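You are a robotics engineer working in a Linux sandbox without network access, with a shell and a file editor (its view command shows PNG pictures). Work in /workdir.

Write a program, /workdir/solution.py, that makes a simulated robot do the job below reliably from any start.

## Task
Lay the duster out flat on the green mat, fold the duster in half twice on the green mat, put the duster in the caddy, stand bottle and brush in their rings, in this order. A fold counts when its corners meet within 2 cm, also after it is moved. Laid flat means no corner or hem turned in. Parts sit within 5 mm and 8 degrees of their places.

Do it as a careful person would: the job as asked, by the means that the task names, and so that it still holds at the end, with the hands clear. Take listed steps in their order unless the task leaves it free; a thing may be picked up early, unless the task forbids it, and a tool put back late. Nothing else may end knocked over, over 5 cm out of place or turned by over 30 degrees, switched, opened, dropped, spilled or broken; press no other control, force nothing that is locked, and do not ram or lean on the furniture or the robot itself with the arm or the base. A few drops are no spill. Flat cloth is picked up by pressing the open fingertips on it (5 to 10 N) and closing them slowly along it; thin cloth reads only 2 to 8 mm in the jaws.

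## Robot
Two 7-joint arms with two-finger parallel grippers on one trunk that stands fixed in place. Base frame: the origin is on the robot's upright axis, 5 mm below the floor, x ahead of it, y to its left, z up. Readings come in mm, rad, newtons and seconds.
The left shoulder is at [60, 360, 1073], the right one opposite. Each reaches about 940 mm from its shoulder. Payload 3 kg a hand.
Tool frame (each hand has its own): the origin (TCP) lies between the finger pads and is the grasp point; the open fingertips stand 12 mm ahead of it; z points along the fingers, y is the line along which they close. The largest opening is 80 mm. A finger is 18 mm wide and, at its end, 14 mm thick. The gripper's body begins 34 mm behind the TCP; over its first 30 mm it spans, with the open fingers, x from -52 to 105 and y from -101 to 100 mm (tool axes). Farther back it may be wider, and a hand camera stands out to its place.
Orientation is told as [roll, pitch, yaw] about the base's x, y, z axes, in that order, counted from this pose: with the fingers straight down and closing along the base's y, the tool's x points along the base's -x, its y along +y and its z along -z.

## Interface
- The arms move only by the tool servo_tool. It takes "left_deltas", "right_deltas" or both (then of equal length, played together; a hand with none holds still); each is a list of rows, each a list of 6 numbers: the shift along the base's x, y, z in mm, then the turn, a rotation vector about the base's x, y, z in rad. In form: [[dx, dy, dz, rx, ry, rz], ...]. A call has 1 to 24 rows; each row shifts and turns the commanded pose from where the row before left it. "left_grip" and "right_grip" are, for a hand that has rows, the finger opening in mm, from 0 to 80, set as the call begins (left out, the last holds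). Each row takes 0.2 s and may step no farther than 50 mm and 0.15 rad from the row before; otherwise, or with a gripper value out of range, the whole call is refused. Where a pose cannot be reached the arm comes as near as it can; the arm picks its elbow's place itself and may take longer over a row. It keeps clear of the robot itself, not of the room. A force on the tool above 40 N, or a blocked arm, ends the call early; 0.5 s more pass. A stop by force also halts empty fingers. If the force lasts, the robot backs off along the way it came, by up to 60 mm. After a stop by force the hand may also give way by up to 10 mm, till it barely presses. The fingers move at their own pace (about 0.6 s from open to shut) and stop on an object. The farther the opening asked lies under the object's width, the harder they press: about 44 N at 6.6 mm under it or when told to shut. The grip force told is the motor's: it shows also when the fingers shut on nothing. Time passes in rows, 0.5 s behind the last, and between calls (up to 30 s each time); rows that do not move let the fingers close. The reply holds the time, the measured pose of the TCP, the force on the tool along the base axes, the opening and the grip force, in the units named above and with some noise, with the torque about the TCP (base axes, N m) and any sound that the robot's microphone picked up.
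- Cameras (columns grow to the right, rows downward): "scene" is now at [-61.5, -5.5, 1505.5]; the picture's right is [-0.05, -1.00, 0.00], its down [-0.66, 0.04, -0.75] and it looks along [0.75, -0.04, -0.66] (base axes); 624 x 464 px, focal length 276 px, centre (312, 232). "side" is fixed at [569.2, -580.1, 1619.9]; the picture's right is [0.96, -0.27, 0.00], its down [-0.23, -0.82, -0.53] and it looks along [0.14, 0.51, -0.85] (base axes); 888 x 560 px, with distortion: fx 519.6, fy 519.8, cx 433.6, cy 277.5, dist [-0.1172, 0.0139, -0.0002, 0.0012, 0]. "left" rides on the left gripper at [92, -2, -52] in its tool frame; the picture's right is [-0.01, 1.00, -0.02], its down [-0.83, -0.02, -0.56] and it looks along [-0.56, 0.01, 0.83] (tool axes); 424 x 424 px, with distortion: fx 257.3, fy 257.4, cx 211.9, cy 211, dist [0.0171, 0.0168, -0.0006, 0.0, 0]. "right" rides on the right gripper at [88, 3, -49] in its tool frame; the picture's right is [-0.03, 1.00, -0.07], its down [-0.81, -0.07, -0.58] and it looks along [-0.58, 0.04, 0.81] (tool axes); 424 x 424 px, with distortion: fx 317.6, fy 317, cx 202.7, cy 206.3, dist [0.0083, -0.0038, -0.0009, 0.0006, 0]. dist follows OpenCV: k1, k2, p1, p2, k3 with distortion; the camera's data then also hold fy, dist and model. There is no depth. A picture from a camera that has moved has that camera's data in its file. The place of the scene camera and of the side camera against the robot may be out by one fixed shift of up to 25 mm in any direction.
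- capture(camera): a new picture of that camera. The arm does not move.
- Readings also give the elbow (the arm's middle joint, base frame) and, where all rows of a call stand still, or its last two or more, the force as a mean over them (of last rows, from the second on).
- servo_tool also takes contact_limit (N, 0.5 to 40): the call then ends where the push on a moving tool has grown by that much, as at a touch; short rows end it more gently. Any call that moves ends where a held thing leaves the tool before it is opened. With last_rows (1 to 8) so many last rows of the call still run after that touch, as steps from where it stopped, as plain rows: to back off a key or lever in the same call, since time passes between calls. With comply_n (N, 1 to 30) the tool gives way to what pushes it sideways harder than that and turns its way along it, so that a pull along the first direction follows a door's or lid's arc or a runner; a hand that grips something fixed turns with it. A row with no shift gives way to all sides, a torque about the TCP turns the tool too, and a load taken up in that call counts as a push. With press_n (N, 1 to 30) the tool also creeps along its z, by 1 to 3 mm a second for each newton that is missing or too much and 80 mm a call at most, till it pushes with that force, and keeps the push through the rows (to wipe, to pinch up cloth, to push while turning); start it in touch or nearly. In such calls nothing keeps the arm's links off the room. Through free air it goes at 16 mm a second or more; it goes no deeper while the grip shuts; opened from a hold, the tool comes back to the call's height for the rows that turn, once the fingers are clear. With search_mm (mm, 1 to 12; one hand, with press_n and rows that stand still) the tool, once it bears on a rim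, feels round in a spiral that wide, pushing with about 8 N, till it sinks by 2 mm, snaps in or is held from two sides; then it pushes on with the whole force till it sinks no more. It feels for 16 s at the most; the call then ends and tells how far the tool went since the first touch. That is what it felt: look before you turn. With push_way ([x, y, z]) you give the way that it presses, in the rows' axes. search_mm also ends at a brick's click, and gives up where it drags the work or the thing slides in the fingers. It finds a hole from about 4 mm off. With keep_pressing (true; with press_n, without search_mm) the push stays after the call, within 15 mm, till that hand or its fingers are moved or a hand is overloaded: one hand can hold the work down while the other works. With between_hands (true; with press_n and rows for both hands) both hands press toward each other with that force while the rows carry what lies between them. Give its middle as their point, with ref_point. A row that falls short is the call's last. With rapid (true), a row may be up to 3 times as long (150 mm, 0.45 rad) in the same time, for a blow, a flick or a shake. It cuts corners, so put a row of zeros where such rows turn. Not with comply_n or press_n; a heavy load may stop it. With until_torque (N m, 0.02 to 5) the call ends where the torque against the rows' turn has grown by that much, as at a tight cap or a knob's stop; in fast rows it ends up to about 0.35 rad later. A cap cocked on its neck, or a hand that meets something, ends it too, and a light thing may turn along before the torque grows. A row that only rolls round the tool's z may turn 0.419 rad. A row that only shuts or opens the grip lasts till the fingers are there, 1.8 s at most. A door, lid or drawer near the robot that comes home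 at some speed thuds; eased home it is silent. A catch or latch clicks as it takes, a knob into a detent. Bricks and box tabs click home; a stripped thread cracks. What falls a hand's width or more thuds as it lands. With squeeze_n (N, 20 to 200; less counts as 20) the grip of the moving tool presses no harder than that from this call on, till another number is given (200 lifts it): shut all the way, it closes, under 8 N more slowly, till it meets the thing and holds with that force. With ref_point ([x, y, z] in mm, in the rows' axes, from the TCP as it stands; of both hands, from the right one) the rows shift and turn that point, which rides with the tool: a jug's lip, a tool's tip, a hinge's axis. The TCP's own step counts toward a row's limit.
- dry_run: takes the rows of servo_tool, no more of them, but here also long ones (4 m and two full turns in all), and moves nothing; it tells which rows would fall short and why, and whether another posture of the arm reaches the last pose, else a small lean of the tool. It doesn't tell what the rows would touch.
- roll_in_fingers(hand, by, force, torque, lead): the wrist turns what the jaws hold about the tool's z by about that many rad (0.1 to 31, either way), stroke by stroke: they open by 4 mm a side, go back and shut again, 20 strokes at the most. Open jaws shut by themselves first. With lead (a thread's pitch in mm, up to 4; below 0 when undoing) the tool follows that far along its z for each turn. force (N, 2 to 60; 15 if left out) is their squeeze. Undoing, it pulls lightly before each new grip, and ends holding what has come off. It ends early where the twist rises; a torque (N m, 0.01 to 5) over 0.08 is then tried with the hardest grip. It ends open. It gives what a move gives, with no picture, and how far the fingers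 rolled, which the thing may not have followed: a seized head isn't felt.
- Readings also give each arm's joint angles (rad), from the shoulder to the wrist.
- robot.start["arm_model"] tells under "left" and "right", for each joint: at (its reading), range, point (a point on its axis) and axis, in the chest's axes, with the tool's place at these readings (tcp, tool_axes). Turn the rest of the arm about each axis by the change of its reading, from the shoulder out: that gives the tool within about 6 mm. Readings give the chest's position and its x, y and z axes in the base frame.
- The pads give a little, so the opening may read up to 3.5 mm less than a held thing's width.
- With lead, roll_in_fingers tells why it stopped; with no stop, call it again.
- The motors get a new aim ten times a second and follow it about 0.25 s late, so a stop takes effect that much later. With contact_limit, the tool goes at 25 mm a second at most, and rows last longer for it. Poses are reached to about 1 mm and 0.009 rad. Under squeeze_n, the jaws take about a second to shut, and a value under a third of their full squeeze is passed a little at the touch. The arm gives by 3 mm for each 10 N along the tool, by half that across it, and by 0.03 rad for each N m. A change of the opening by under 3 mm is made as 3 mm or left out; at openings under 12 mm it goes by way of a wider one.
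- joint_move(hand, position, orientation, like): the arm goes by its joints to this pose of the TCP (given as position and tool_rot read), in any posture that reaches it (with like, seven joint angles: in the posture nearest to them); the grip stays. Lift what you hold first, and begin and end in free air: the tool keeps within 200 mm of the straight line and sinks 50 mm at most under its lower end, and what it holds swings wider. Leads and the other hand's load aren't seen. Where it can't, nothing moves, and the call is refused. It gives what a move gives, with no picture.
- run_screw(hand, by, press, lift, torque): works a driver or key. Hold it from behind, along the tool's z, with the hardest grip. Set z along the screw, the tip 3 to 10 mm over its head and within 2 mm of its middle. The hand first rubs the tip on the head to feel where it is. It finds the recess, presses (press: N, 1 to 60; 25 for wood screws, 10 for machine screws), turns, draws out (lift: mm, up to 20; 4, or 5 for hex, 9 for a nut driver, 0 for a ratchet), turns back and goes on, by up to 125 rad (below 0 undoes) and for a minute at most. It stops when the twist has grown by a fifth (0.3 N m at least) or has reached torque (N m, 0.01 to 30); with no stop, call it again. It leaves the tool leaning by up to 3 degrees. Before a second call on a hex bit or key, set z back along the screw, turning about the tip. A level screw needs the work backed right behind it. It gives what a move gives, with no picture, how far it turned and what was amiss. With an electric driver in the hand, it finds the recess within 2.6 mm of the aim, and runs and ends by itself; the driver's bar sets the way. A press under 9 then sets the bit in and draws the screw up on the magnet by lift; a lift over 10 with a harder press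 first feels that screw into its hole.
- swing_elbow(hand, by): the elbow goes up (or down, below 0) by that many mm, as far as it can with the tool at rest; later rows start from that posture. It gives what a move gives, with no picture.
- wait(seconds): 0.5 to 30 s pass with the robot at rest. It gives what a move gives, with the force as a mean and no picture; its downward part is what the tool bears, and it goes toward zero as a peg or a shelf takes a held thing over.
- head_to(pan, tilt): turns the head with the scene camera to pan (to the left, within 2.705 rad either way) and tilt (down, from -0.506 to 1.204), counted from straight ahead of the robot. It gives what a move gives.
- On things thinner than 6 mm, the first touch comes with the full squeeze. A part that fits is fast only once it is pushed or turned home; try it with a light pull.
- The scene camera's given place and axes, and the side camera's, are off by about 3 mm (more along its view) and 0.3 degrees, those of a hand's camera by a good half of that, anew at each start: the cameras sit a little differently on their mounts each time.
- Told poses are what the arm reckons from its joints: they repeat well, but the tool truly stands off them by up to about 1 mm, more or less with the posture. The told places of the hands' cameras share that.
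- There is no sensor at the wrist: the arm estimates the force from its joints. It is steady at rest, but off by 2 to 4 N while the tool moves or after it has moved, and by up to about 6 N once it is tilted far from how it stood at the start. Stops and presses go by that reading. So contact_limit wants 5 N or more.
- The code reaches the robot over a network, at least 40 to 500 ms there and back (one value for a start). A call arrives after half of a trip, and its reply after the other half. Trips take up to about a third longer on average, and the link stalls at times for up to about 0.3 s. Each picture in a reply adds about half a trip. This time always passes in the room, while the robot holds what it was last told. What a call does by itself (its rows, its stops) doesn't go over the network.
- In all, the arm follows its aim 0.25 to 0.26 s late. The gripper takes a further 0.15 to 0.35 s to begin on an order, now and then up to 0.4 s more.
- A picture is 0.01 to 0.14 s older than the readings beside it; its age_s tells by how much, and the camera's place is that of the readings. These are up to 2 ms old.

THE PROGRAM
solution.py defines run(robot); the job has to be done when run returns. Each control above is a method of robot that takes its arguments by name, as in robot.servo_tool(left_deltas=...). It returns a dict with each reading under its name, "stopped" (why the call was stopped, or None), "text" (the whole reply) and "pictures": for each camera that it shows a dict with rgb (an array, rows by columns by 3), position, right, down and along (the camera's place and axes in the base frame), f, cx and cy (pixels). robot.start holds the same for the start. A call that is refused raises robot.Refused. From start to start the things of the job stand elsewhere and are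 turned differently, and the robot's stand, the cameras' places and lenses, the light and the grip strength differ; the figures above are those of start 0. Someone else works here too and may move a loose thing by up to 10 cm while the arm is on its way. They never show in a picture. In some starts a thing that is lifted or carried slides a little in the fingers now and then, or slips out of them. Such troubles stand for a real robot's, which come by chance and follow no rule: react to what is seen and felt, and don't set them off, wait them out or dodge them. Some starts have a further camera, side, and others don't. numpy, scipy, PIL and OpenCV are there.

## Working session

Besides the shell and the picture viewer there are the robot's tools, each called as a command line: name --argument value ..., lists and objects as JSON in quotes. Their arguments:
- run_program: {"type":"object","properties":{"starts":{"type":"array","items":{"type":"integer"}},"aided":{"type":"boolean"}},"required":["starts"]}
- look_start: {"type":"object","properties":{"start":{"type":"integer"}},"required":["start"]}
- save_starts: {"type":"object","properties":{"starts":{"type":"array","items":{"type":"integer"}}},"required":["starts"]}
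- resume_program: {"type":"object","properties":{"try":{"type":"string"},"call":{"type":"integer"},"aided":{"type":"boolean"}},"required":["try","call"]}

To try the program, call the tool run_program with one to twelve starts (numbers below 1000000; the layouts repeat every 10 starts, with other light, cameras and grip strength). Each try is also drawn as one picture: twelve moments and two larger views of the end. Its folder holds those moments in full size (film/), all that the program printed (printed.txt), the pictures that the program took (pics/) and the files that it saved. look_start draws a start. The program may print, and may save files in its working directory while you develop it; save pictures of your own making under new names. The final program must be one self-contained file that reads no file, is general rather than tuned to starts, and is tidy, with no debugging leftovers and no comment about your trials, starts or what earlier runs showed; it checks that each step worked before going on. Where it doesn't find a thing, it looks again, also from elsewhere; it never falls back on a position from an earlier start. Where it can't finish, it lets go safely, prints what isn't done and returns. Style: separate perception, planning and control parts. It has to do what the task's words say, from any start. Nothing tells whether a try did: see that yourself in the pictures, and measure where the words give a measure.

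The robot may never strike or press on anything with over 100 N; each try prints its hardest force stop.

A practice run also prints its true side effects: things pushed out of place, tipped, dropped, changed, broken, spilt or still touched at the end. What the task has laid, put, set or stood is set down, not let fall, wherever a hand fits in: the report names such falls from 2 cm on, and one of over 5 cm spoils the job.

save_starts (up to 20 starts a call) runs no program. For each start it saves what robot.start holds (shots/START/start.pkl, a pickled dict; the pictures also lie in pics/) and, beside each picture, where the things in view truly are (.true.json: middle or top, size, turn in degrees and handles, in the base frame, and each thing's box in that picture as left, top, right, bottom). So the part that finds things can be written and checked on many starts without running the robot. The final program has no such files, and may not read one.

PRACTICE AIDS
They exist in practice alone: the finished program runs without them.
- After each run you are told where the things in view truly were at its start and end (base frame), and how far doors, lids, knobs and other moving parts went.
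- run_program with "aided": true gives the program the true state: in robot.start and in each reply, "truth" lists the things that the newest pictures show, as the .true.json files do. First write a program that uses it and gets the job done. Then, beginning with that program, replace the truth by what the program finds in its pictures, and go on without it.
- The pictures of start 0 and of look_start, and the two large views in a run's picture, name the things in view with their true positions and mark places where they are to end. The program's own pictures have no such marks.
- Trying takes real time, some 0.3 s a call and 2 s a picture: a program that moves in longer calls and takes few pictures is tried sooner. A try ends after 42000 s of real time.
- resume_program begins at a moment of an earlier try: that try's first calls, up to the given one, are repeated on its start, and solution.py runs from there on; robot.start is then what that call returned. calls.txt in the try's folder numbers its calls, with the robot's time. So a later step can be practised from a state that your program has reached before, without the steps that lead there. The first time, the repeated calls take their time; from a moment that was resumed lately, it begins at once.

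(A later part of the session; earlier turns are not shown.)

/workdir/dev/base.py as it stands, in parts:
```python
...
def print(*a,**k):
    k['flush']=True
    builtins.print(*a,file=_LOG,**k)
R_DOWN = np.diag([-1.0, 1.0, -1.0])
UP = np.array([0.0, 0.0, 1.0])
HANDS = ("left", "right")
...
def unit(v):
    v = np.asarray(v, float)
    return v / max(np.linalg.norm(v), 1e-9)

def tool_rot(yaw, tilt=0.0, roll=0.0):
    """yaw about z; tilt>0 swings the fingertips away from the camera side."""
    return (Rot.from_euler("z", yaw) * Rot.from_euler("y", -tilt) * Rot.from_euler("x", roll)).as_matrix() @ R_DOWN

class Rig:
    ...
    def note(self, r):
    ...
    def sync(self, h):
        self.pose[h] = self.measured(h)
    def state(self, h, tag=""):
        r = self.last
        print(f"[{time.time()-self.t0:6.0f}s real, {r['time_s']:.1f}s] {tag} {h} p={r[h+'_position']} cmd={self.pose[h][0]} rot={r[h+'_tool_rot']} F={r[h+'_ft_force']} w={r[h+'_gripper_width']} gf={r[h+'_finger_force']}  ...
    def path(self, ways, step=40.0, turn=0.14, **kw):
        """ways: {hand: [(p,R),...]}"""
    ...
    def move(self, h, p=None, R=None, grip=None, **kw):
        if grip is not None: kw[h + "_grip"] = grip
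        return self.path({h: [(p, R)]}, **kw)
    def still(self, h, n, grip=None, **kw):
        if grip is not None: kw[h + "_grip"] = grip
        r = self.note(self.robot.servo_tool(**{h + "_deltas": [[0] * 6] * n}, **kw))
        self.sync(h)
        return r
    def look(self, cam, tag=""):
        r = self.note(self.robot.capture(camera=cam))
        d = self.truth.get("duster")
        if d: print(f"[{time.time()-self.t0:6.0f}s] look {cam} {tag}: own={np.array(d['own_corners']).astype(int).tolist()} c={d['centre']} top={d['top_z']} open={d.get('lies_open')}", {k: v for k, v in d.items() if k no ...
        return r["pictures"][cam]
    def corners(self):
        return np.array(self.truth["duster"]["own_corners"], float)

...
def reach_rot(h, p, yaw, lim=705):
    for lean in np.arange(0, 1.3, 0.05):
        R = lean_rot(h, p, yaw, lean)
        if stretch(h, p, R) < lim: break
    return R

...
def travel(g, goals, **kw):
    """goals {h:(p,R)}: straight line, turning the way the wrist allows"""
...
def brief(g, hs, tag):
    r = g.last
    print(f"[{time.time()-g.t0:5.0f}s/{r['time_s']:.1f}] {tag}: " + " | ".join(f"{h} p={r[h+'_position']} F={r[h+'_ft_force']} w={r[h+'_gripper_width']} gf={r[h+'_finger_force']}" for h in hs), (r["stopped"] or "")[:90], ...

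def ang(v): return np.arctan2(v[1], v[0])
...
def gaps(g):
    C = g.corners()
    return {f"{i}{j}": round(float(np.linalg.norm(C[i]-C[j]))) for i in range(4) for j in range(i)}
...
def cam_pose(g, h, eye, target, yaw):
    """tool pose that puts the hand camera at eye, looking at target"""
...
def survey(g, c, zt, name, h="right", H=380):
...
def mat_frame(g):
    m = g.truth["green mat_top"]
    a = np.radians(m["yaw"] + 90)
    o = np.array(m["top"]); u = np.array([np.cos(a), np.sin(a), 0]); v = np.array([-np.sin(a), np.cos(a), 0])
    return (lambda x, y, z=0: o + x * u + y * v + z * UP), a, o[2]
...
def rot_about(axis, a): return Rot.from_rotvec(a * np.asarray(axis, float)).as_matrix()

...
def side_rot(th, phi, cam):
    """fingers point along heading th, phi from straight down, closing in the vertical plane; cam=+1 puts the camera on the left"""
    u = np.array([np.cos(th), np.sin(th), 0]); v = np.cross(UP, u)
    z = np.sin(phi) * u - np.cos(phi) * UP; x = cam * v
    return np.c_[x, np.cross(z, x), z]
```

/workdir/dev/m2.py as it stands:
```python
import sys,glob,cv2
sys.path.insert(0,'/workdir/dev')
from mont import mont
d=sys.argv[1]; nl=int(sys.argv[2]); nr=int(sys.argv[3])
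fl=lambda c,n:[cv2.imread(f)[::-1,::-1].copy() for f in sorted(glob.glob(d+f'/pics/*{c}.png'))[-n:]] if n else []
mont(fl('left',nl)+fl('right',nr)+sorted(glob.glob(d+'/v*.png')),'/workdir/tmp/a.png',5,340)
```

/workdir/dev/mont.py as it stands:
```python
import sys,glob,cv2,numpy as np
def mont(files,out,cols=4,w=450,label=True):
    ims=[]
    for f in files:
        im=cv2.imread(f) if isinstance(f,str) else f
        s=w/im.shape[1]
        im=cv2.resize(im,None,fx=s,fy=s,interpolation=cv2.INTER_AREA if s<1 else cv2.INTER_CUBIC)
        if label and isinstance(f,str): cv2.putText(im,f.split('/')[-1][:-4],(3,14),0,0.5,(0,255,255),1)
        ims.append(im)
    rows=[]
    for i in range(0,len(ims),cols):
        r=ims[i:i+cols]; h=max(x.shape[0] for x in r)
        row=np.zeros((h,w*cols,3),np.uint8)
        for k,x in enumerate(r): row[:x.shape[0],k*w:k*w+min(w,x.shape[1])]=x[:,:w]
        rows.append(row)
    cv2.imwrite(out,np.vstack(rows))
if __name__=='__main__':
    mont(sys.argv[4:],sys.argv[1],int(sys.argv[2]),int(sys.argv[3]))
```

```bash
cd /workdir/dev; cat >> base.py <<'EOF'

class Arm:
    REST = np.array([0.0, 0.1, 0.0, 1.9, 0.0, 1.1, -0.785])
    def __init__(self, model, chest):
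        self.zero = np.array(model["at"]); self.low, self.high = np.array(model["range"]).T
        self.points = np.array(model["point"]) + chest; self.axes = np.array([unit(a) for a in model["axis"]])
        self.tcp = np.array(model["tcp"]) + chest; self.tool = Rot.from_matrix(np.array(model["tool_axes"]).T).as_matrix()
    def forward(self, q):
        turns = Rot.from_rotvec(self.axes * (q - self.zero)[:, None]).as_matrix()
        R, t = np.eye(3), np.zeros(3); P, A = [], []
        for T, p, a in zip(turns, self.points, self.axes):
            P.append(R @ p + t); A.append(R @ a)
            t = t + R @ (p - T @ p); R = R @ T
        return R @ self.tcp + t, R @ self.tool, np.array(P), np.array(A)
    def solve(self, p, R, q, n=40):
        q = np.array(q, float)
        for k in range(n):
            p0, R0, P, A = self.forward(q)
            e = np.r_[(p - p0) / 300, Rot.from_matrix(R @ R0.T).as_rotvec()]
            if np.linalg.norm(e) < 2e-3: break
            J = np.vstack([np.cross(A, p0 - P).T / 300, A.T])
            Ji = J.T @ np.linalg.inv(J @ J.T + 0.003 * np.eye(6))
            push = np.clip(self.low + 0.4 - q, 0, None) - np.clip(q - self.high + 0.4, 0, None)
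            push[2] -= 0.2 * q[2]
            dq = Ji @ e + (0.3 * (push - Ji @ (J @ push)) if k < n // 2 else 0)
            q = np.clip(q + dq * min(1, 0.4 / np.abs(dq).max()), self.low, self.high)
        return q, np.linalg.norm(e) * 300, min((q - self.low).min(), (self.high - q).min())
EOF
cat > /tmp/t1.py <<'EOF'
import os,sys; os.chdir('/workdir/tmp')
src=open('/workdir/dev/base.py').read(); exec(src); del print
s=pickle.load(open('/workdir/shots/18/start.pkl','rb'))
arms={h:Arm(s['arm_model'][h],np.array(s['chest position'])) for h in HANDS}
p,R,_,_=arms['left'].forward(np.array([-2.365, -0.799, 2.571, 1.784, -2.876, -0.003, -1.223])); print(p, Rot.from_matrix(R@R_DOWN).as_euler('xyz').round(3).tolist())
np.set_printoptions(precision=2)
t=time.time()
for cam in (1,-1):
  for phi in (0.8,1.1,1.35):
    for x in (470,560):
      out=[]
      for y in (-600,-500,-360,-200,-50,100,200):
        q=Arm.REST.copy(); q[6]=1.5*cam
        for f in np.linspace(0,1,5): q,e,m=arms['right'].solve(np.array([x,y,765+150*(1-f)]),side_rot(0,phi*f,cam),q)
        out.append(f"{y}:{e:.0f}/{m:.2f}")
      print(cam,phi,x,out)
print(time.time()-t)
EOF
python /tmp/t1.py
```

```text
[674.1 228.3 797.5] [-0.739, 0.002, 1.694]
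1 0.8 470 ['-600:0/0.51', '-500:0/0.20', '-360:256/0.00', '-200:143/0.00', '-50:0/0.01', '100:1/0.00', '200:47/0.00']
1 0.8 560 ['-600:5/0.00', '-500:91/0.00', '-360:161/0.00', '-200:86/0.00', '-50:1/0.10', '100:0/0.03', '200:37/0.00']
1 1.1 470 ['-600:0/0.48', '-500:0/0.18', '-360:436/0.00', '-200:276/0.00', '-50:55/0.00', '100:64/0.00', '200:134/0.00']
1 1.1 560 ['-600:37/0.00', '-500:141/0.00', '-360:356/0.00', '-200:217/0.00', '-50:40/0.00', '100:38/0.00', '200:134/0.00']
1 1.35 470 ['-600:0/0.51', '-500:0/0.19', '-360:551/0.00', '-200:356/0.00', '-50:40/0.00', '100:168/0.00', '200:203/0.00']
1 1.35 560 ['-600:0/0.44', '-500:83/0.00', '-360:522/0.00', '-200:308/0.00', '-50:58/0.00', '100:144/0.00', '200:213/0.00']
-1 0.8 470 ['-600:0/0.01', '-500:0/0.01', '-360:256/0.00', '-200:0/0.26', '-50:0/0.73', '100:1/0.99', '200:0/0.85']
-1 0.8 560 ['-600:5/0.00', '-500:91/0.00', '-360:161/0.00', '-200:74/0.00', '-50:0/0.07', '100:0/0.77', '200:0/0.71']
-1 1.1 470 ['-600:41/0.00', '-500:85/0.00', '-360:436/0.00', '-200:0/0.25', '-50:0/0.65', '100:0/0.88', '200:0/0.78']
-1 1.1 560 ['-600:37/0.00', '-500:141/0.00', '-360:356/0.00', '-200:119/0.00', '-50:0/0.58', '100:0/0.72', '200:0/0.61']
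-1 1.35 470 ['-600:128/0.00', '-500:185/0.00', '-360:551/0.00', '-200:0/0.26', '-50:0/0.56', '100:0/0.76', '200:0/0.70']
-1 1.35 560 ['-600:109/0.00', '-500:83/0.00', '-360:522/0.00', '-200:69/0.00', '-50:0/0.50', '100:0/0.67', '200:0/0.52']
1.322164535522461
```

```bash
cd /workdir/dev; cat >> base.py <<'EOF'

def arms_of(g):
    if not hasattr(g, "arms"):
        s = g.robot.start
        g.arms = {h: Arm(s["arm_model"][h], np.array(s["chest position"])) for h in HANDS}
    return g.arms
def jmove(g, h, p, R, like):
    r = g.note(g.robot.joint_move(hand=h, position=list(map(float, p)), orientation=Rot.from_matrix(R @ R_DOWN).as_euler("xyz").tolist(), like=list(map(float, like))))
    g.sync(h); return r
EOF
cat > e10.py <<'EOF'
def run(robot):
    g = Rig(robot)
    g.look("scene")
    M, a, zt = mat_frame(g)
    c = np.array(g.truth["duster"]["centre"]); c[2] = zt
    u = unit(M(1, 0) - M(0, 0)); v = np.cross(UP, u)
    bay = g.truth["caddy_top"]; b = np.array(bay["top"]); ab = np.radians(bay["yaw"] + 90)
    ub = rot_about(UP, ab) @ [1, 0, 0]
    h = "left"; obs = "right"; cam = 1
    travel(g, {obs: cam_pose(g, obs, c + [0, -300, 130], c + [0, 0, 60], 1.5)})
    jmove(g, h, [480, 100, 1000], tool_rot(-1.5), Arm.REST); g.state(h)
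    p = c - 52 * u + 22 * UP
    R = side_rot(a, 0.85, cam)
    g.move(h, p - 70 * u + 100 * UP, side_rot(a, 0.4, cam), grip=80)
    g.move(h, p - 70 * u, R); g.state(h)
    g.move(h, p, step=15); g.state(h); g.look(obs)
    g.still(h, 2, grip=0); brief(g, [h], "shut"); g.look(obs)
    g.move(h, p + 170 * UP + 60 * u, side_rot(a, 1.2, cam), step=20); g.state(h); g.look(obs)
    q = b - 52 * ub
    g.move(h, q + 190 * UP + 60 * ub, side_rot(ab, 1.2, cam), step=25); g.state(h)
    travel(g, {obs: cam_pose(g, obs, b + [0, -300, 230], b + 50 * UP, 1.5)}); g.look(obs)
    g.move(h, q + 135 * UP + 50 * ub, side_rot(ab, 1.2, cam), step=15); g.look(obs)
    g.move(h, q + 105 * UP + 35 * ub, side_rot(ab, 0.95, cam), step=10); g.look(obs)
    g.move(h, q + 80 * UP + 15 * ub, side_rot(ab, 0.85, cam), step=10)
    g.move(h, q + 50 * UP + 5 * ub, side_rot(ab, 0.75, cam), step=10); g.state(h); g.look(obs)
    g.still(h, 3, grip=36); g.look(obs)
    g.move(h, g.pose[h][0] - 45 * g.pose[h][1][:, 2], step=10)
    g.move(h, g.pose[h][0] + 100 * UP); g.look(obs)
    print(gaps(g))
EOF
cat base.py e10.py > ../solution.py
```

```text
(no output)
```

resume_program --try "013_start18" --call 85 --aided true

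```text
start 18: the program ran to its end; ended at 175 s after 27 calls; force stops 0; side effects: none; picture: runs/015_start18/film.png
truly, at the start (base frame, mm): duster middle [813.0, -329.0, 762.0], its own corners [[803.0, -354.0, 745.0], [920.0, -368.0, 745.0], [783.0, -219.0, 746.0], [662.0, -387.0, 747.0]], 35% lying open; green mat top [752.0, -72.0, 742.0], turned -85.0 degrees; caddy top [723.0, 235.0, 746.0], turned -83.0 degrees; caddy middle [763.0, 240.0, 762.0], turned -83.0 degrees; shelf cleaner bottle middle [771.0, 434.0, 813.0], turned -61.0 degrees; round shelf brush middle [642.0, 387.0, 790.0], turned -78.0 degrees
truly, at the end (base frame, mm): duster middle [689.0, 232.0, 765.0], its own corners [[731.0, 184.0, 749.0], [765.0, 188.0, 787.0], [780.0, 168.0, 773.0], [768.0, 169.0, 761.0]], 24% lying open; green mat top [752.0, -72.0, 742.0], turned -85.0 degrees; caddy top [723.0, 235.0, 746.0], turned -83.0 degrees; caddy middle [763.0, 240.0, 762.0], turned -83.0 degrees; shelf cleaner bottle middle [771.0, 434.0, 813.0], turned -61.0 degrees; round shelf brush middle [642.0, 387.0, 790.0], turned -78.0 degrees
truly, parts that move: shelf light switch turns from -7 (shut) to 7 (open) degrees: 7 at the start, 7 to 7 on the way, 7 at the end; ceiling light switch turns from -7 (shut) to 7 (open) degrees: 7 at the start, 7 to 7 on the way, 7 at the end
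```

```bash
cd /workdir; cut -c1-220 runs/015_start18/log.txt; tail -1 runs/015_start18/calls.txt; python dev/m2.py runs/015_start18 0 10
```

```text
[     1s] look scene : own=[[690, -261, 745], [680, -236, 770], [688, -259, 765], [685, -258, 751]] c=[604.0, -191.0, 754.0] top=773.0 open=0.26 {}
[     1s] look right : own=[[690, -261, 745], [680, -236, 770], [688, -259, 765], [685, -258, 751]] c=[604.0, -191.0, 754.0] top=773.0 open=0.26 {}
[     6s real, 142.6s]  left p=[480.0, 100.3, 1000.5] cmd=[ 480.   100.3 1000.5] rot=[-0.003, 0.0, -1.499] F=[1.5, 1.1, -0.8] w=36.0 gf=0.0 q=[0.368, -0.07, 0.185, 2.346, 0.019, 0.867, -0.962] stop=None pics=[]
[     8s real, 146.7s]  left p=[482.8, -201.6, 763.7] cmd=[ 482.5 -201.6  764. ] rot=[0.855, -0.003, -1.483] F=[0.4, 0.6, -0.1] w=79.6 gf=0.0 q=[1.234, 0.906, -0.244, 1.646, -1.232, 0.63, 0.679] stop=None pics=[]
[    10s real, 148.3s]  left p=[552.0, -195.4, 763.2] cmd=[ 552.2 -195.5  764. ] rot=[0.854, -0.002, -1.482] F=[-1.1, 0.6, -0.2] w=79.6 gf=0.1 q=[1.124, 0.986, -0.248, 1.504, -1.204, 0.581, 0.565] stop=None pics=[]
[    11s] look right : own=[[690, -261, 745], [680, -236, 770], [688, -259, 765], [685, -258, 751]] c=[604.0, -191.0, 754.0] top=773.0 open=0.26 {}
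[   22s/151.3] shut: left p=[552.4, -195.5, 763.6] F=[0.3, 1.8, 1.1] w=12.8 gf=29.4 
[    23s] look right : own=[[682, -261, 745], [672, -236, 769], [680, -259, 765], [677, -258, 751]] c=[599.0, -191.0, 756.0] top=786.0 open=0.24 {}
[    35s real, 154.3s]  left p=[611.9, -190.3, 932.8] cmd=[ 612.  -190.3  934. ] rot=[1.197, 0.002, -1.485] F=[-0.8, 0.3, -3.2] w=12.6 gf=29.1 q=[1.232, 0.796, -0.415, 1.541, -1.403, 0.726, 0.621] stop=None pics=[]
[    36s] look right : own=[[614, -243, 794], [658, -238, 835], [648, -259, 814], [636, -255, 813]] c=[630.0, -188.0, 886.0] top=951.0 open=0.13 {}
[    56s real, 158.8s]  left p=[731.0, 236.0, 935.0] cmd=[730.9 236.  936. ] rot=[1.196, 0.005, -1.45] F=[-0.7, -1.4, -1.7] w=12.6 gf=28.3 q=[0.845, 0.545, -0.667, 1.96, -2.594, 0.403, 1.503] stop=None pics=[]
[    74s] look right : own=[[738, 184, 795], [780, 190, 837], [772, 169, 815], [758, 173, 815]] c=[749.0, 239.0, 888.0] top=952.0 open=0.13 {}
[    81s] look right : own=[[731, 184, 749], [776, 190, 783], [769, 168, 761], [758, 171, 761]] c=[740.0, 238.0, 833.0] top=897.0 open=0.13 {}
[    88s] look right : own=[[731, 184, 749], [784, 189, 764], [783, 166, 750], [765, 168, 749]] c=[723.0, 235.0, 804.0] top=870.0 open=0.15 {}
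[   100s real, 169.4s]  left p=[676.4, 229.1, 794.8] cmd=[676.4 229.3 796. ] rot=[0.747, 0.003, -1.447] F=[0.3, 1.5, -0.5] w=12.0 gf=27.0 q=[0.578, 0.716, -0.414, 1.854, -2.464, 0.086, 1.353] stop=None pics=[]
[   101s] look right : own=[[731, 184, 749], [764, 188, 788], [779, 168, 775], [768, 170, 762]] c=[700.0, 233.0, 772.0] top=818.0 open=0.2 {}
[   108s] look right : own=[[731, 184, 749], [764, 188, 787], [779, 168, 773], [768, 169, 761]] c=[696.0, 233.0, 771.0] top=818.0 open=0.21 {}
[   114s] look right : own=[[731, 184, 749], [765, 188, 787], [780, 168, 773], [768, 169, 761]] c=[689.0, 232.0, 765.0] top=800.0 open=0.24 {}
{'10': 51, '20': 57, '21': 29, '30': 42, '31': 32, '32': 17}
112 174.7 s capture
```

View /workdir/tmp/a.png

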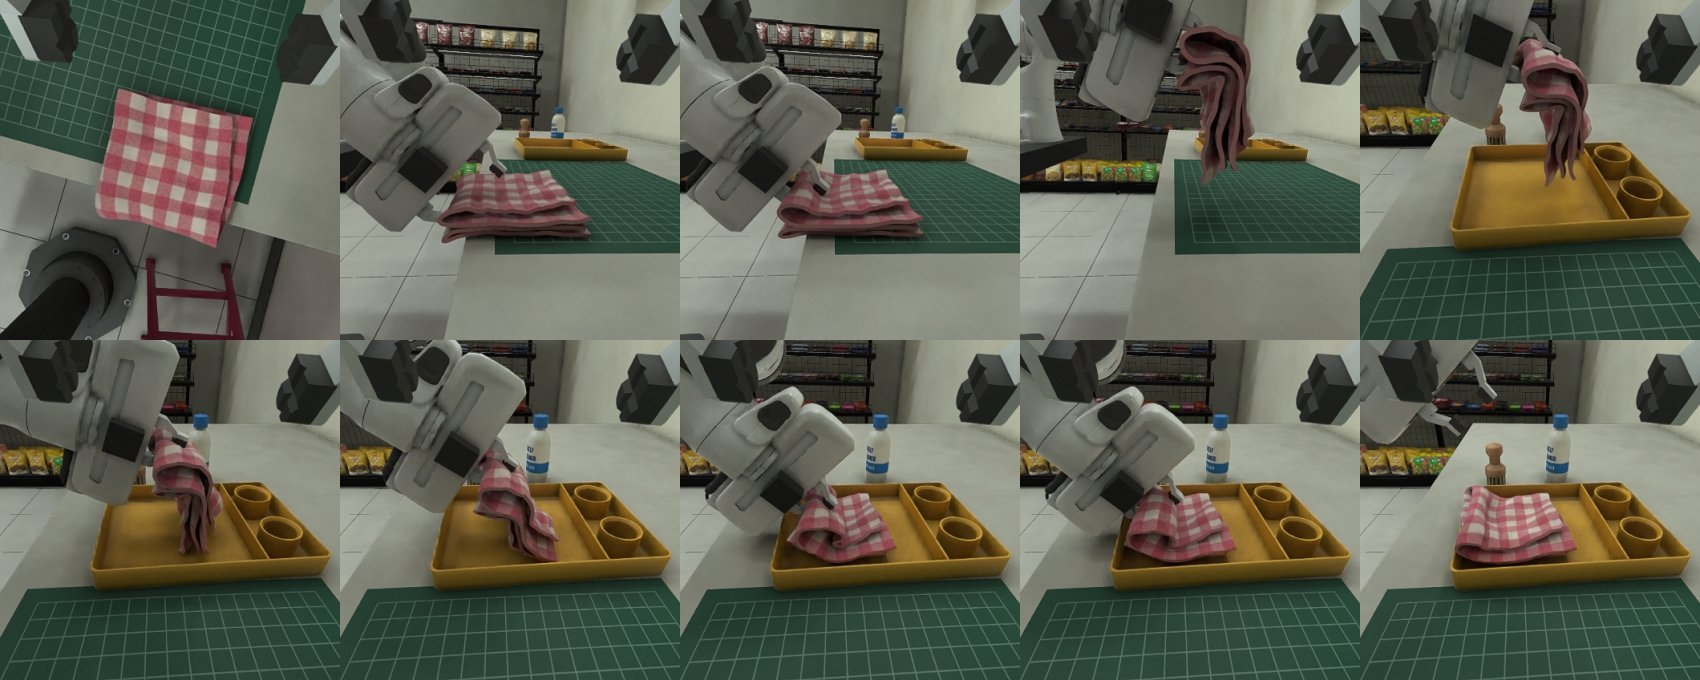

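```bash
cd /workdir/dev; cat > e9.py <<'EOF'
def run(robot):
    g = Rig(robot)
    g.look("scene")
    M, a, zt = mat_frame(g)
    C = g.corners(); c = np.array(g.truth["duster"]["centre"]); c[2] = zt
    u = unit(M(1, 0) - M(0, 0)); v = np.cross(UP, u)
    travel(g, {"left": cam_pose(g, "left", c + [-250, 260, 150], c + [-80, 0, 20], -0.9)})
    h = "right"; obs = "left"
    p = c - 52 * v + 8 * u
    travel(g, {h: (p + 80 * UP, tool_rot(a + np.pi / 2))}, right_grip=30)
    g.move(h, p + 50 * UP); g.move(h, p + 10 * UP, step=4, contact_limit=5)
    g.still(h, 3, press_n=15); brief(g, [h], "pressed"); g.look(obs)
    g.move(h, p + 80 * UP); g.look(obs)
    p = c
    d = (c - M(-204, 0)) @ u - 80 + 35
    R = tool_rot(a + np.pi / 2)
    travel(g, {h: (p + 80 * UP, R)}, right_grip=80)
    g.move(h, p + 50 * UP); g.move(h, p + 10 * UP, step=4, contact_limit=5)
    g.still(h, 2, press_n=5); brief(g, [h], "pressed")
    g.move(h, g.pose[h][0] + 20 * v, tool_rot(a - 0.08), step=8, turn=0.1, press_n=5); brief(g, [h], "turned"); g.look(obs)
    g.move(h, g.pose[h][0] - d * u, step=8, press_n=5); brief(g, [h], "slid")
    g.move(h, g.pose[h][0] + 80 * UP); g.look(obs); print(gaps(g))
    survey(g, c - d * u, zt, "edge", H=300)
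EOF
cat base.py e9.py > ../solution.py
```

```text
(no output)
```

resume_program --try "009_start18" --call 70 --aided true

```text
start 18: the program ran to its end; ended at 145 s after 22 calls; force stops 0; side effects: none; picture: runs/016_start18/film.png
truly, at the start (base frame, mm): duster middle [813.0, -329.0, 762.0], its own corners [[803.0, -354.0, 745.0], [920.0, -368.0, 745.0], [783.0, -219.0, 746.0], [662.0, -387.0, 747.0]], 35% lying open; green mat top [752.0, -72.0, 742.0], turned -85.0 degrees; caddy top [723.0, 235.0, 746.0], turned -83.0 degrees; caddy middle [763.0, 240.0, 762.0], turned -83.0 degrees; shelf cleaner bottle middle [771.0, 434.0, 813.0], turned -61.0 degrees; round shelf brush middle [642.0, 387.0, 790.0], turned -78.0 degrees
truly, at the end (base frame, mm): duster middle [602.0, -172.0, 754.0], its own corners [[531.0, -255.0, 737.0], [553.0, -246.0, 770.0], [529.0, -254.0, 760.0], [532.0, -250.0, 747.0]], 26% lying open; green mat top [752.0, -72.0, 742.0], turned -85.0 degrees; caddy top [723.0, 235.0, 746.0], turned -83.0 degrees; caddy middle [763.0, 240.0, 762.0], turned -83.0 degrees; shelf cleaner bottle middle [771.0, 434.0, 813.0], turned -61.0 degrees; round shelf brush middle [642.0, 387.0, 790.0], turned -78.0 degrees
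```

```bash
cd /workdir; cut -c1-200 runs/016_start18/log.txt; tail -1 runs/016_start18/calls.txt; python dev/m2.py runs/016_start18 4 0
```

```text
[     1s] look scene : own=[[771, -253, 745], [761, -228, 769], [770, -251, 765], [766, -250, 751]] c=[686.0, -184.0, 755.0] top=777.0 open=0.26 {}
[     1s] look left : own=[[771, -253, 745], [761, -228, 769], [770, -251, 765], [766, -250, 751]] c=[686.0, -184.0, 755.0] top=777.0 open=0.26 {}
[   10s/126.8] pressed: right p=[700.3, -235.7, 767.7] F=[-1.2, -1.1, 12.4] w=30.4 gf=0.1 
[    11s] look left : own=[[773, -253, 745], [758, -230, 770], [768, -250, 768], [767, -250, 753]] c=[687.0, -184.0, 754.0] top=776.0 open=0.26 {}
[    14s] look left : own=[[773, -252, 745], [762, -228, 770], [771, -250, 765], [768, -250, 751]] c=[687.0, -183.0, 755.0] top=776.0 open=0.26 {}
[   23s/134.1] pressed: right p=[686.8, -183.5, 770.5] F=[2.1, 0.0, 3.8] w=80.0 gf=0.1 
[   36s/138.1] turned: right p=[685.3, -162.8, 770.4] F=[1.5, -0.4, 4.5] w=80.0 gf=0.1 
[    37s] look left : own=[[614, -249, 745], [639, -237, 773], [614, -246, 765], [616, -243, 752]] c=[685.0, -164.0, 754.0] top=777.0 open=0.25 {}
[   45s/141.2] slid: right p=[602.2, -170.8, 769.5] F=[3.2, 0.6, 5.7] w=80.0 gf=0.1 
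[    48s] look left : own=[[531, -255, 737], [553, -246, 770], [529, -254, 760], [532, -250, 747]] c=[602.0, -172.0, 754.0] top=773.0 open=0.26 {}
{'10': 41, '20': 23, '21': 27, '30': 11, '31': 31, '32': 14}
[    48s] look right : own=[[531, -255, 737], [553, -246, 770], [529, -254, 760], [532, -250, 747]] c=[602.0, -172.0, 754.0] top=773.0 open=0.26 {}
[    50s] look right edge: own=[[531, -255, 737], [553, -246, 770], [529, -254, 760], [532, -250, 747]] c=[602.0, -172.0, 754.0] top=773.0 open=0.26 {}
92 144.9 s capture
```

View /workdir/tmp/a.png

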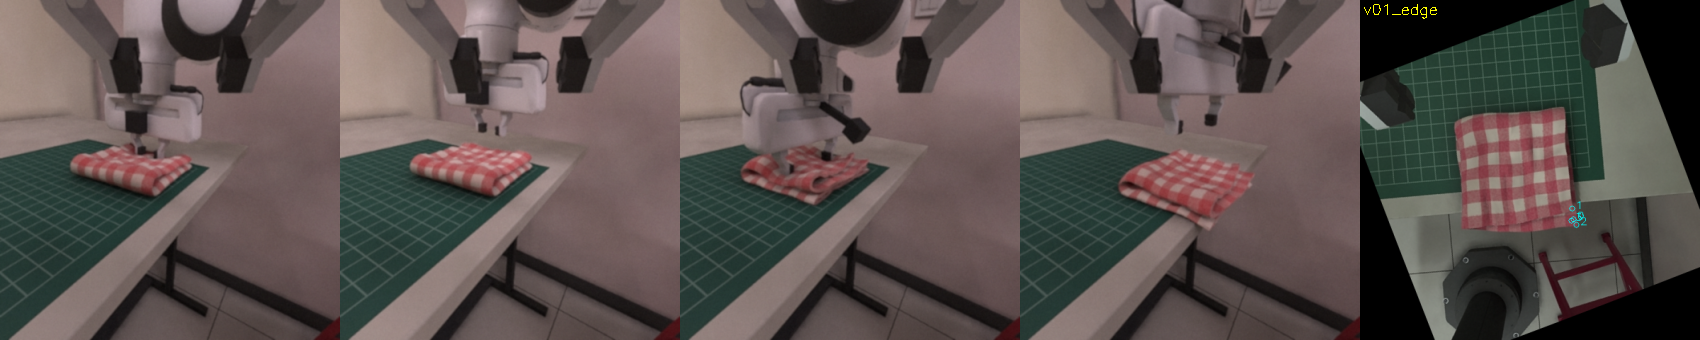

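```bash
cd /workdir/dev; cat > e10.py <<'EOF'
def run(robot):
    g = Rig(robot)
    g.look("scene")
    M, a, zt = mat_frame(g)
    c = np.array(g.truth["duster"]["centre"]); c[2] = zt
    u = unit(M(1, 0) - M(0, 0)); v = np.cross(UP, u)
    bay = g.truth["caddy_top"]; b = np.array(bay["top"]); ab = np.radians(bay["yaw"] + 90)
    ub = rot_about(UP, ab) @ [1, 0, 0]; vb = np.cross(UP, ub)
    h = "left"; obs = "right"; cam = 1; side = -15
    travel(g, {obs: cam_pose(g, obs, c + [0, -300, 130], c + [0, 0, 60], 1.5)})
    jmove(g, h, [480, 100, 1000], tool_rot(-1.5), Arm.REST); g.state(h)
    p = c - 48 * u + 22 * UP + side * v
    R = side_rot(a, 0.85, cam)
    g.move(h, p - 70 * u + 100 * UP, side_rot(a, 0.4, cam), grip=80)
    g.move(h, p - 70 * u, R)
    g.move(h, p, step=15); g.look(obs)
    g.still(h, 2, grip=0); brief(g, [h], "shut"); g.look(obs)
    g.path({h: [(p + 60 * UP + 25 * u, R), (p + 120 * UP + 70 * u, R), (p + 170 * UP + 90 * u, side_rot(a, 0.6, cam))]}, step=20); g.look(obs)
    q = b + side * vb
    g.move(h, q + 190 * UP + 55 * ub, side_rot(ab, 0.6, cam), step=25); g.state(h)
    travel(g, {obs: cam_pose(g, obs, b + [0, -300, 230], b + 50 * UP, 1.5)}); g.look(obs)
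    g.move(h, q + 135 * UP + 55 * ub, side_rot(ab, 0.6, cam), step=15); g.look(obs)
    g.path({h: [(q + z * UP + x * ub, side_rot(ab, f, cam)) for x, z, f in ((15, 122, 0.7), (-15, 100, 0.75))]}, step=10); g.look(obs)
    g.path({h: [(q + z * UP + x * ub, side_rot(ab, f, cam)) for x, z, f in ((-35, 75, 0.75), (-42, 50, 0.75))]}, step=10); g.look(obs); g.state(h)
    g.still(h, 3, grip=44); g.look(obs)
    g.move(h, g.pose[h][0] - 45 * g.pose[h][1][:, 2], step=10)
    g.move(h, g.pose[h][0] + 100 * UP); g.look(obs)
    print(gaps(g))
EOF
cat base.py e10.py > ../solution.py
```

```text
(no output)
```

resume_program --try "016_start18" --call 92 --aided true

```text
start 18: the program ran to its end; ended at 186 s after 26 calls; force stops 0; side effects: none; picture: runs/017_start18/film.png
truly, at the start (base frame, mm): duster middle [813.0, -329.0, 762.0], its own corners [[803.0, -354.0, 745.0], [920.0, -368.0, 745.0], [783.0, -219.0, 746.0], [662.0, -387.0, 747.0]], 35% lying open; green mat top [752.0, -72.0, 742.0], turned -85.0 degrees; caddy top [723.0, 235.0, 746.0], turned -83.0 degrees; caddy middle [763.0, 240.0, 762.0], turned -83.0 degrees; shelf cleaner bottle middle [771.0, 434.0, 813.0], turned -61.0 degrees; round shelf brush middle [642.0, 387.0, 790.0], turned -78.0 degrees
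truly, at the end (base frame, mm): duster middle [725.0, 233.0, 763.0], its own corners [[646.0, 174.0, 749.0], [671.0, 160.0, 771.0], [651.0, 158.0, 763.0], [649.0, 167.0, 752.0]], 24% lying open; green mat top [752.0, -72.0, 742.0], turned -85.0 degrees; caddy top [723.0, 235.0, 746.0], turned -83.0 degrees; caddy middle [763.0, 240.0, 762.0], turned -83.0 degrees; shelf cleaner bottle middle [771.0, 434.0, 813.0], turned -61.0 degrees; round shelf brush middle [642.0, 387.0, 790.0], turned -78.0 degrees
truly, parts that move: shelf light switch turns from -7 (shut) to 7 (open) degrees: 7 at the start, 7 to 7 on the way, 7 at the end; ceiling light switch turns from -7 (shut) to 7 (open) degrees: 7 at the start, 7 to 7 on the way, 7 at the end
```

```bash
cd /workdir; cut -c1-220 runs/017_start18/log.txt; tail -1 runs/017_start18/calls.txt; python dev/m2.py runs/017_start18 0 9
```

```text
[     0s] look scene : own=[[531, -255, 737], [553, -246, 770], [529, -254, 760], [532, -250, 747]] c=[602.0, -172.0, 754.0] top=773.0 open=0.26 {}
[     1s] look right : own=[[531, -255, 737], [553, -246, 770], [529, -254, 760], [532, -250, 747]] c=[602.0, -172.0, 754.0] top=773.0 open=0.26 {}
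[     5s real, 154.3s]  left p=[479.4, 99.7, 1000.1] cmd=[ 479.4   99.7 1000.1] rot=[0.0, 0.002, -1.505] F=[0.1, 0.8, -0.7] w=36.0 gf=0.1 q=[0.307, -0.072, 0.248, 2.347, 0.021, 0.866, -0.963] stop=None pics=[]
[    10s] look right : own=[[531, -255, 737], [553, -246, 770], [529, -254, 760], [532, -250, 747]] c=[602.0, -172.0, 754.0] top=773.0 open=0.26 {}
[   14s/162.1] shut: left p=[555.5, -191.2, 764.9] F=[-0.5, 1.6, 1.0] w=9.6 gf=30.4 
[    16s] look right : own=[[530, -247, 752], [562, -242, 784], [539, -250, 778], [538, -245, 767]] c=[604.0, -172.0, 756.0] top=785.0 open=0.24 {}
[    30s] look right : own=[[610, -230, 926], [660, -231, 954], [640, -242, 959], [633, -238, 946]] c=[658.0, -174.0, 876.0] top=959.0 open=0.14 {}
[    49s real, 170.0s]  left p=[780.3, 227.6, 935.6] cmd=[779.4 226.8 936. ] rot=[0.604, -0.004, -1.449] F=[0.3, 0.2, -0.4] w=9.6 gf=31.4 q=[0.161, 0.548, -0.017, 1.84, -0.71, 0.216, -0.642] stop=None pics=[]
[    63s] look right : own=[[747, 180, 928], [798, 181, 956], [778, 169, 961], [771, 173, 948]] c=[791.0, 237.0, 877.0] top=961.0 open=0.13 {}
[    71s] look right : own=[[750, 177, 874], [798, 181, 900], [779, 169, 905], [772, 172, 892]] c=[788.0, 236.0, 822.0] top=905.0 open=0.12 {}
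[    82s] look right : own=[[677, 177, 824], [725, 171, 866], [698, 159, 861], [694, 165, 848]] c=[744.0, 232.0, 796.0] top=866.0 open=0.18 {}
[    93s] look right : own=[[652, 175, 768], [696, 167, 816], [671, 155, 809], [669, 160, 796]] c=[729.0, 232.0, 770.0] top=816.0 open=0.22 {}
[    93s real, 180.2s]  left p=[684.3, 215.7, 795.6] cmd=[683.1 215.  796. ] rot=[0.752, -0.002, -1.454] F=[0.7, 2.0, 0.4] w=9.6 gf=30.9 q=[1.079, 1.075, -0.99, 2.105, -0.651, -0.492, -0.044] stop=None pics=[]
[    99s] look right : own=[[647, 175, 754], [678, 160, 788], [657, 154, 784], [656, 162, 774]] c=[726.0, 232.0, 766.0] top=807.0 open=0.22 {}
[   104s] look right : own=[[646, 174, 749], [671, 160, 771], [651, 158, 763], [649, 167, 752]] c=[725.0, 233.0, 763.0] top=792.0 open=0.24 {}
{'10': 36, '20': 22, '21': 22, '30': 8, '31': 30, '32': 14}
118 185.4 s capture
```

View /workdir/tmp/a.png

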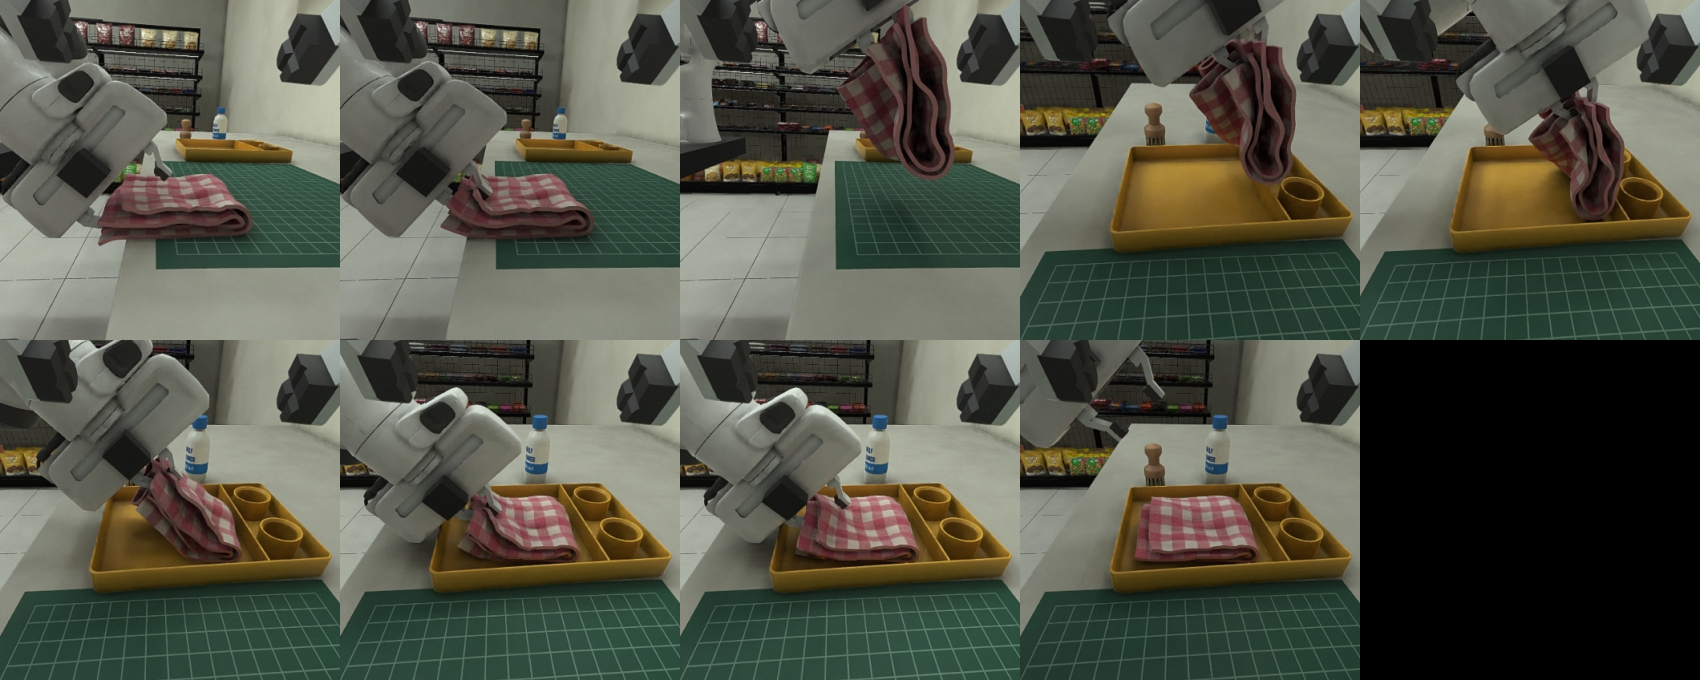

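```bash
cd /workdir/dev; cat >> base.py <<'EOF'

def clamp_rot(th, psi, beta, cam):
    u = np.array([np.cos(th), np.sin(th), 0]); v = np.cross(UP, u)
    d = np.cos(psi) * u - np.sin(psi) * UP; n = np.sin(psi) * u + np.cos(psi) * UP
    z = np.cos(beta) * d + np.sin(beta) * v; y = cam * n
    return np.c_[np.cross(y, z), y, z]
EOF
cat > /tmp/t1.py <<'EOF'
import os,sys; os.chdir('/workdir/tmp')
src=open('/workdir/dev/base.py').read(); exec(src); del print
s=pickle.load(open('/workdir/shots/18/start.pkl','rb'))
arms={h:Arm(s['arm_model'][h],np.array(s['chest position'])) for h in HANDS}
A=arms['right']
def solve0(p,R,q,n=30):
    q=q.copy(); idx=[0,1,3,4,5,6]
    for k in range(n):
        p0,R0,P,Ax=A.forward(q)
        e=np.r_[(p-p0)/300,Rot.from_matrix(R@R0.T).as_rotvec()]
        if np.linalg.norm(e)<2e-3: break
        J=np.vstack([np.cross(Ax,p0-P).T/300,Ax.T])[:,idx]
        dq=J.T@np.linalg.solve(J@J.T+0.002*np.eye(6),e)
        q[idx]+=dq*min(1,0.4/np.abs(dq).max())
    m=min((q-A.low).min(),(A.high-q).min(), q[3]-0.47)
    return q,(m if np.linalg.norm(e)<0.01 else -9)
for xe in (470,570):
  for psi in (0.4,0.75):
    print('xe',xe,'psi',psi)
    for y in (-600,-480,-360,-240,-120,0,120,250):
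      out=[]
      for beta in (-1.2,-0.8,-0.4,0,0.4,0.8,1.2):
        best=-9,0
        for cam in (1,-1):
          q=Arm.REST.copy(); q[6]=-0.785-1.5*cam; ms=[]
          for x,z,ps in ((-40,150,1.57),(-50,100,1.2),(-60,20,(psi+1.2)/2),(-60,20,psi),(-10,20,psi),(0,90,1.0),(30,160,1.3),(120,100,1.57),(150,40,1.57)):
            q,m=solve0(np.array([xe+x,y,742+z]),clamp_rot(0,ps,beta,cam),q); ms.append(m)
          best=max(best,(min(ms),cam))
        out.append(f"{best[0]:5.2f}{'+' if best[1]>0 else '-'}")
      print(f"{y:5d}",*out)
EOF
python /tmp/t1.py
```

```text
xe 470 psi 0.4
 -600  0.39-  0.13- -0.55- -1.07- -0.80- -0.58- -0.44-
 -480  0.37-  0.26- -0.09- -1.16- -0.97- -0.75- -0.58-
 -360  0.48-  0.30-  0.18- -1.34- -1.06- -0.89- -0.71-
 -240  0.69-  0.46-  0.30-  0.17- -0.95- -0.93- -0.80-
 -120  0.60-  0.73-  0.50-  0.41- -0.90- -0.84- -0.79-
    0 -9.00+  0.57-  0.79-  0.61- -1.03- -0.77- -0.70-
  120 -9.00+ -9.00+  0.28-  0.75- -0.61- -0.80- -0.63-
  250 -9.00+ -9.00+ -9.00+ -9.00+  0.49- -0.91- -0.60-
xe 470 psi 0.75
 -600  0.39-  0.24- -0.39- -0.90- -0.47- -0.21- -0.09-
 -480  0.37-  0.26- -0.01- -1.03- -0.63- -0.36- -0.21-
 -360  0.48-  0.30-  0.23- -0.89- -0.72- -0.48- -0.32-
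 -240  0.69-  0.46-  0.30-  0.13- -0.71- -0.52- -0.40-
 -120  0.60-  0.73-  0.50-  0.41- -0.73- -0.47- -0.39-
    0 -9.00+  0.57-  0.79-  0.61- -1.03- -0.44- -0.32-
  120 -9.00+ -9.00+  0.28-  0.75- -0.26- -0.47- -0.25-
  250 -9.00+ -9.00+ -9.00+ -9.00+  0.49- -0.58- -0.20-
xe 570 psi 0.4
 -600  0.67-  0.25- -0.37- -0.97- -0.69- -0.46- -9.00+
 -480  0.65-  0.51- -0.02- -1.06- -0.83- -0.61- -0.44-
 -360  0.68-  0.57-  0.35- -1.05- -0.91- -0.72- -0.55-
 -240  0.53-  0.72-  0.54-  0.07- -0.91- -0.76- -0.61-
 -120 -9.00+  0.50-  0.74-  0.37- -0.91- -0.75- -0.62-
    0 -9.00+ -9.00+  0.27-  0.64- -0.99- -0.73- -0.58-
  120 -9.00+ -9.00+ -9.00+ -9.00+ -0.50- -0.76- -0.53-
  250 -9.00+ -9.00+ -9.00+ -9.00+ -9.00+ -9.00+ -9.00+
xe 570 psi 0.75
 -600  0.67-  0.39- -0.23- -0.79- -0.33- -0.09- -9.00+
 -480  0.65-  0.54-  0.10- -0.95- -0.47- -0.21- -0.07-
 -360  0.68-  0.57-  0.46- -0.58- -0.57- -0.31- -0.16-
 -240  0.53-  0.72-  0.56-  0.10- -0.63- -0.35- -0.22-
 -120 -9.00+  0.50-  0.74-  0.47- -0.70- -0.35- -0.22-
    0 -9.00+ -9.00+  0.27-  0.70- -0.84- -0.34- -0.18-
  120 -9.00+ -9.00+ -9.00+ -9.00+ -9.00+ -0.36- -0.12-
  250 -9.00+ -9.00+ -9.00+ -9.00+ -9.00+ -9.00+ -9.00+
```

```bash
cd /workdir/dev; sed -i 's/q\[6\]=-0.785-1.5\*cam/q[6]=1.5*cam/' /tmp/t1.py; python /tmp/t1.py
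```

```text
xe 470 psi 0.4
 -600  0.39-  0.13- -0.55-  0.41+  0.50+  0.73+  0.60+
 -480  0.37-  0.26- -0.09-  0.17+  0.30+  0.46+  0.69+
 -360  0.48-  0.30-  0.18- -1.34-  0.18+  0.29+  0.47+
 -240  0.69-  0.46-  0.30-  0.17- -0.09+  0.26+  0.37+
 -120  0.60-  0.73-  0.50-  0.41- -0.55+  0.13+  0.39+
    0 -9.00+  0.57-  0.79-  0.61- -0.82+ -0.22+  0.39+
  120 -9.00+ -9.00+  0.28-  0.75- -0.61- -0.43+  0.14+
  250 -9.00+ -9.00+ -9.00+ -9.00+  0.49- -0.60+ -0.02+
xe 470 psi 0.75
 -600  0.39-  0.24- -0.39-  0.41+  0.50+  0.73+  0.60+
 -480  0.37-  0.26- -0.01-  0.13+  0.30+  0.46+  0.69+
 -360  0.48-  0.30-  0.23- -0.89-  0.23+  0.29+  0.47+
 -240  0.69-  0.46-  0.30-  0.13- -0.01+  0.26+  0.37+
 -120  0.60-  0.73-  0.50-  0.41- -0.39+  0.24+  0.39+
    0 -9.00+  0.57-  0.79-  0.61- -0.81+ -0.06+  0.46+
  120 -9.00+ -9.00+  0.28-  0.75- -0.26- -0.26+  0.23+
  250 -9.00+ -9.00+ -9.00+ -9.00+  0.49- -0.46+  0.09+
xe 570 psi 0.4
 -600  0.67-  0.25- -0.37-  0.37+  0.74+  0.50+ -9.00+
 -480  0.65-  0.51- -0.02-  0.07+  0.54+  0.72+  0.53+
 -360  0.68-  0.57-  0.35- -1.05-  0.35+  0.57+  0.68+
 -240  0.53-  0.72-  0.54-  0.07- -0.02+  0.51+  0.65+
 -120 -9.00+  0.50-  0.74-  0.37- -0.37+  0.25+  0.67+
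    0 -9.00+ -9.00+  0.27-  0.64- -0.64+ -0.04+  0.52+
  120 -9.00+ -9.00+ -9.00+ -9.00+ -0.50- -0.24+  0.30+
  250 -9.00+ -9.00+ -9.00+ -9.00+ -9.00+ -9.00+ -9.00+
xe 570 psi 0.75
 -600  0.67-  0.39- -0.23-  0.47+  0.74+  0.50+ -9.00+
 -480  0.65-  0.54-  0.10-  0.10+  0.56+  0.72+  0.53+
 -360  0.68-  0.57-  0.46- -0.58-  0.46+  0.57+  0.68+
 -240  0.53-  0.72-  0.56-  0.10-  0.10+  0.54+  0.65+
 -120 -9.00+  0.50-  0.74-  0.47- -0.23+  0.39+  0.67+
    0 -9.00+ -9.00+  0.27-  0.70- -0.54+  0.14+  0.61+
  120 -9.00+ -9.00+ -9.00+ -9.00+ -9.00+ -0.05+  0.41+
  250 -9.00+ -9.00+ -9.00+ -9.00+ -9.00+ -9.00+ -9.00+
```

```bash
cd /workdir; python - <<'EOF'
import json,glob
for s in range(20):
    T={}
    for f in glob.glob(f'shots/{s}/pics/*.true.json'):
        for t in json.load(open(f))['things']: T[t['name']+('_top' if 'top' in t else '')]=t
    g=lambda k,a: [int(x) for x in T[k][a]] if k in T else None
    print(s,'mat',g('green mat_top','top'),T['green mat_top']['yaw']+90,'bay',g('caddy_top','top')[:2],T['caddy_top']['yaw']+90,'bot',g('shelf cleaner bottle','centre')[:2],'br',g('round shelf brush','centre')[:2],'du',(g('duster','centre') or [0,0])[:2], len(glob.glob(f'shots/{s}/pics/*side.png')))
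EOF
cd dev; cat > e11.py <<'EOF'
def press_slide(g, h, p, y0, ways, zt, top=50):
    travel(g, {h: (p + 80 * UP, reach_rot(h, p, y0))}, **{h + "_grip": 80})
    g.move(h, p + top * UP); g.move(h, p + 10 * UP, step=4, contact_limit=5)
    g.still(h, 2, press_n=5); brief(g, [h], "pressed")
    z = g.pose[h][0][2] - zt
    g.path({h: [(q + z * UP, reach_rot(h, q, y)) for q, y in ways]}, step=8, turn=0.1, press_n=5)
    g.move(h, g.pose[h][0] + 80 * UP)

def run(robot):
    g = Rig(robot)
    g.look("scene")
    M, a, zt = mat_frame(g)
    C = g.corners(); c = np.array(g.truth["duster"]["centre"]); c[2] = zt
    u = unit(M(1, 0) - M(0, 0)); v = np.cross(UP, u)
    o = np.argsort(C[:, 1]); A = C[o[2:]].mean(0); B = C[o[:2]].mean(0)
    th = ang(A - B) - np.pi / 2
    h = "right"; obs = "left"
    q = M(-204 - 35 + 150, -60)
    press_slide(g, h, c, th - 0.0, [(q + 30 * u, a + np.pi / 2 + 0.05), (q, a + np.pi / 2 + 0.05)], zt, top=40)
    survey(g, q, zt, "turned", H=350)
EOF
cat base.py e11.py > ../solution.py
```

```text
0 mat [772, -140, 745] 5.0 bay [666, 158] 6.0 bot [794, 369] br [667, 312] du [757, -393] 1
1 mat [754, 8, 742] 10.0 bay [721, 304] 30.0 bot [732, 487] br [619, 444] du [824, -272] 1
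2 mat [766, -156, 745] -4.0 bay [714, 167] -5.0 bot [860, 314] br [728, 339] du [795, -375] 1
3 mat [666, -400, 747] -8.0 bay [678, -126] 14.0 bot [786, 93] br [681, 102] du [597, -685] 1
4 mat [748, -194, 739] -6.0 bay [718, 86] 18.0 bot [854, 301] br [746, 310] du [687, -403] 1
5 mat [770, -208, 736] 1.0 bay [757, 81] 11.0 bot [813, 277] br [689, 265] du [831, -393] 1
6 mat [775, -153, 731] 0.0 bay [710, 172] 0.0 bot [845, 346] br [703, 339] du [766, -407] 1
7 mat [762, -110, 740] 6.0 bay [655, 175] 9.0 bot [783, 353] br [634, 378] du [817, -388] 1
8 mat [752, -72, 742] 5.0 bay [723, 235] 7.0 bot [771, 434] br [642, 387] du [813, -329] 1
9 mat [719, -251, 749] -10.0 bay [740, 66] -17.0 bot [866, 224] br [769, 231] du [689, -484] 1
10 mat [772, -140, 745] 5.0 bay [666, 158] 6.0 bot [794, 369] br [667, 312] du [757, -393] 1
11 mat [754, 8, 742] 10.0 bay [721, 304] 30.0 bot [732, 487] br [619, 444] du [824, -272] 1
12 mat [766, -156, 745] -4.0 bay [714, 167] -5.0 bot [860, 314] br [728, 339] du [795, -375] 1
13 mat [666, -400, 747] -8.0 bay [678, -126] 14.0 bot [786, 93] br [681, 102] du [597, -685] 1
14 mat [748, -194, 739] -6.0 bay [718, 86] 18.0 bot [854, 301] br [746, 310] du [687, -403] 1
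15 mat [770, -208, 736] 1.0 bay [757, 81] 11.0 bot [813, 277] br [689, 265] du [831, -393] 1
16 mat [775, -153, 731] 0.0 bay [710, 172] 0.0 bot [845, 347] br [703, 339] du [766, -407] 1
17 mat [762, -110, 740] 6.0 bay [655, 175] 9.0 bot [783, 353] br [633, 378] du [817, -388] 1
18 mat [752, -72, 742] 5.0 bay [723, 235] 7.0 bot [771, 434] br [642, 387] du [813, -329] 1
19 mat [719, -251, 749] -10.0 bay [740, 66] -17.0 bot [866, 224] br [769, 231] du [689, -484] 1
```

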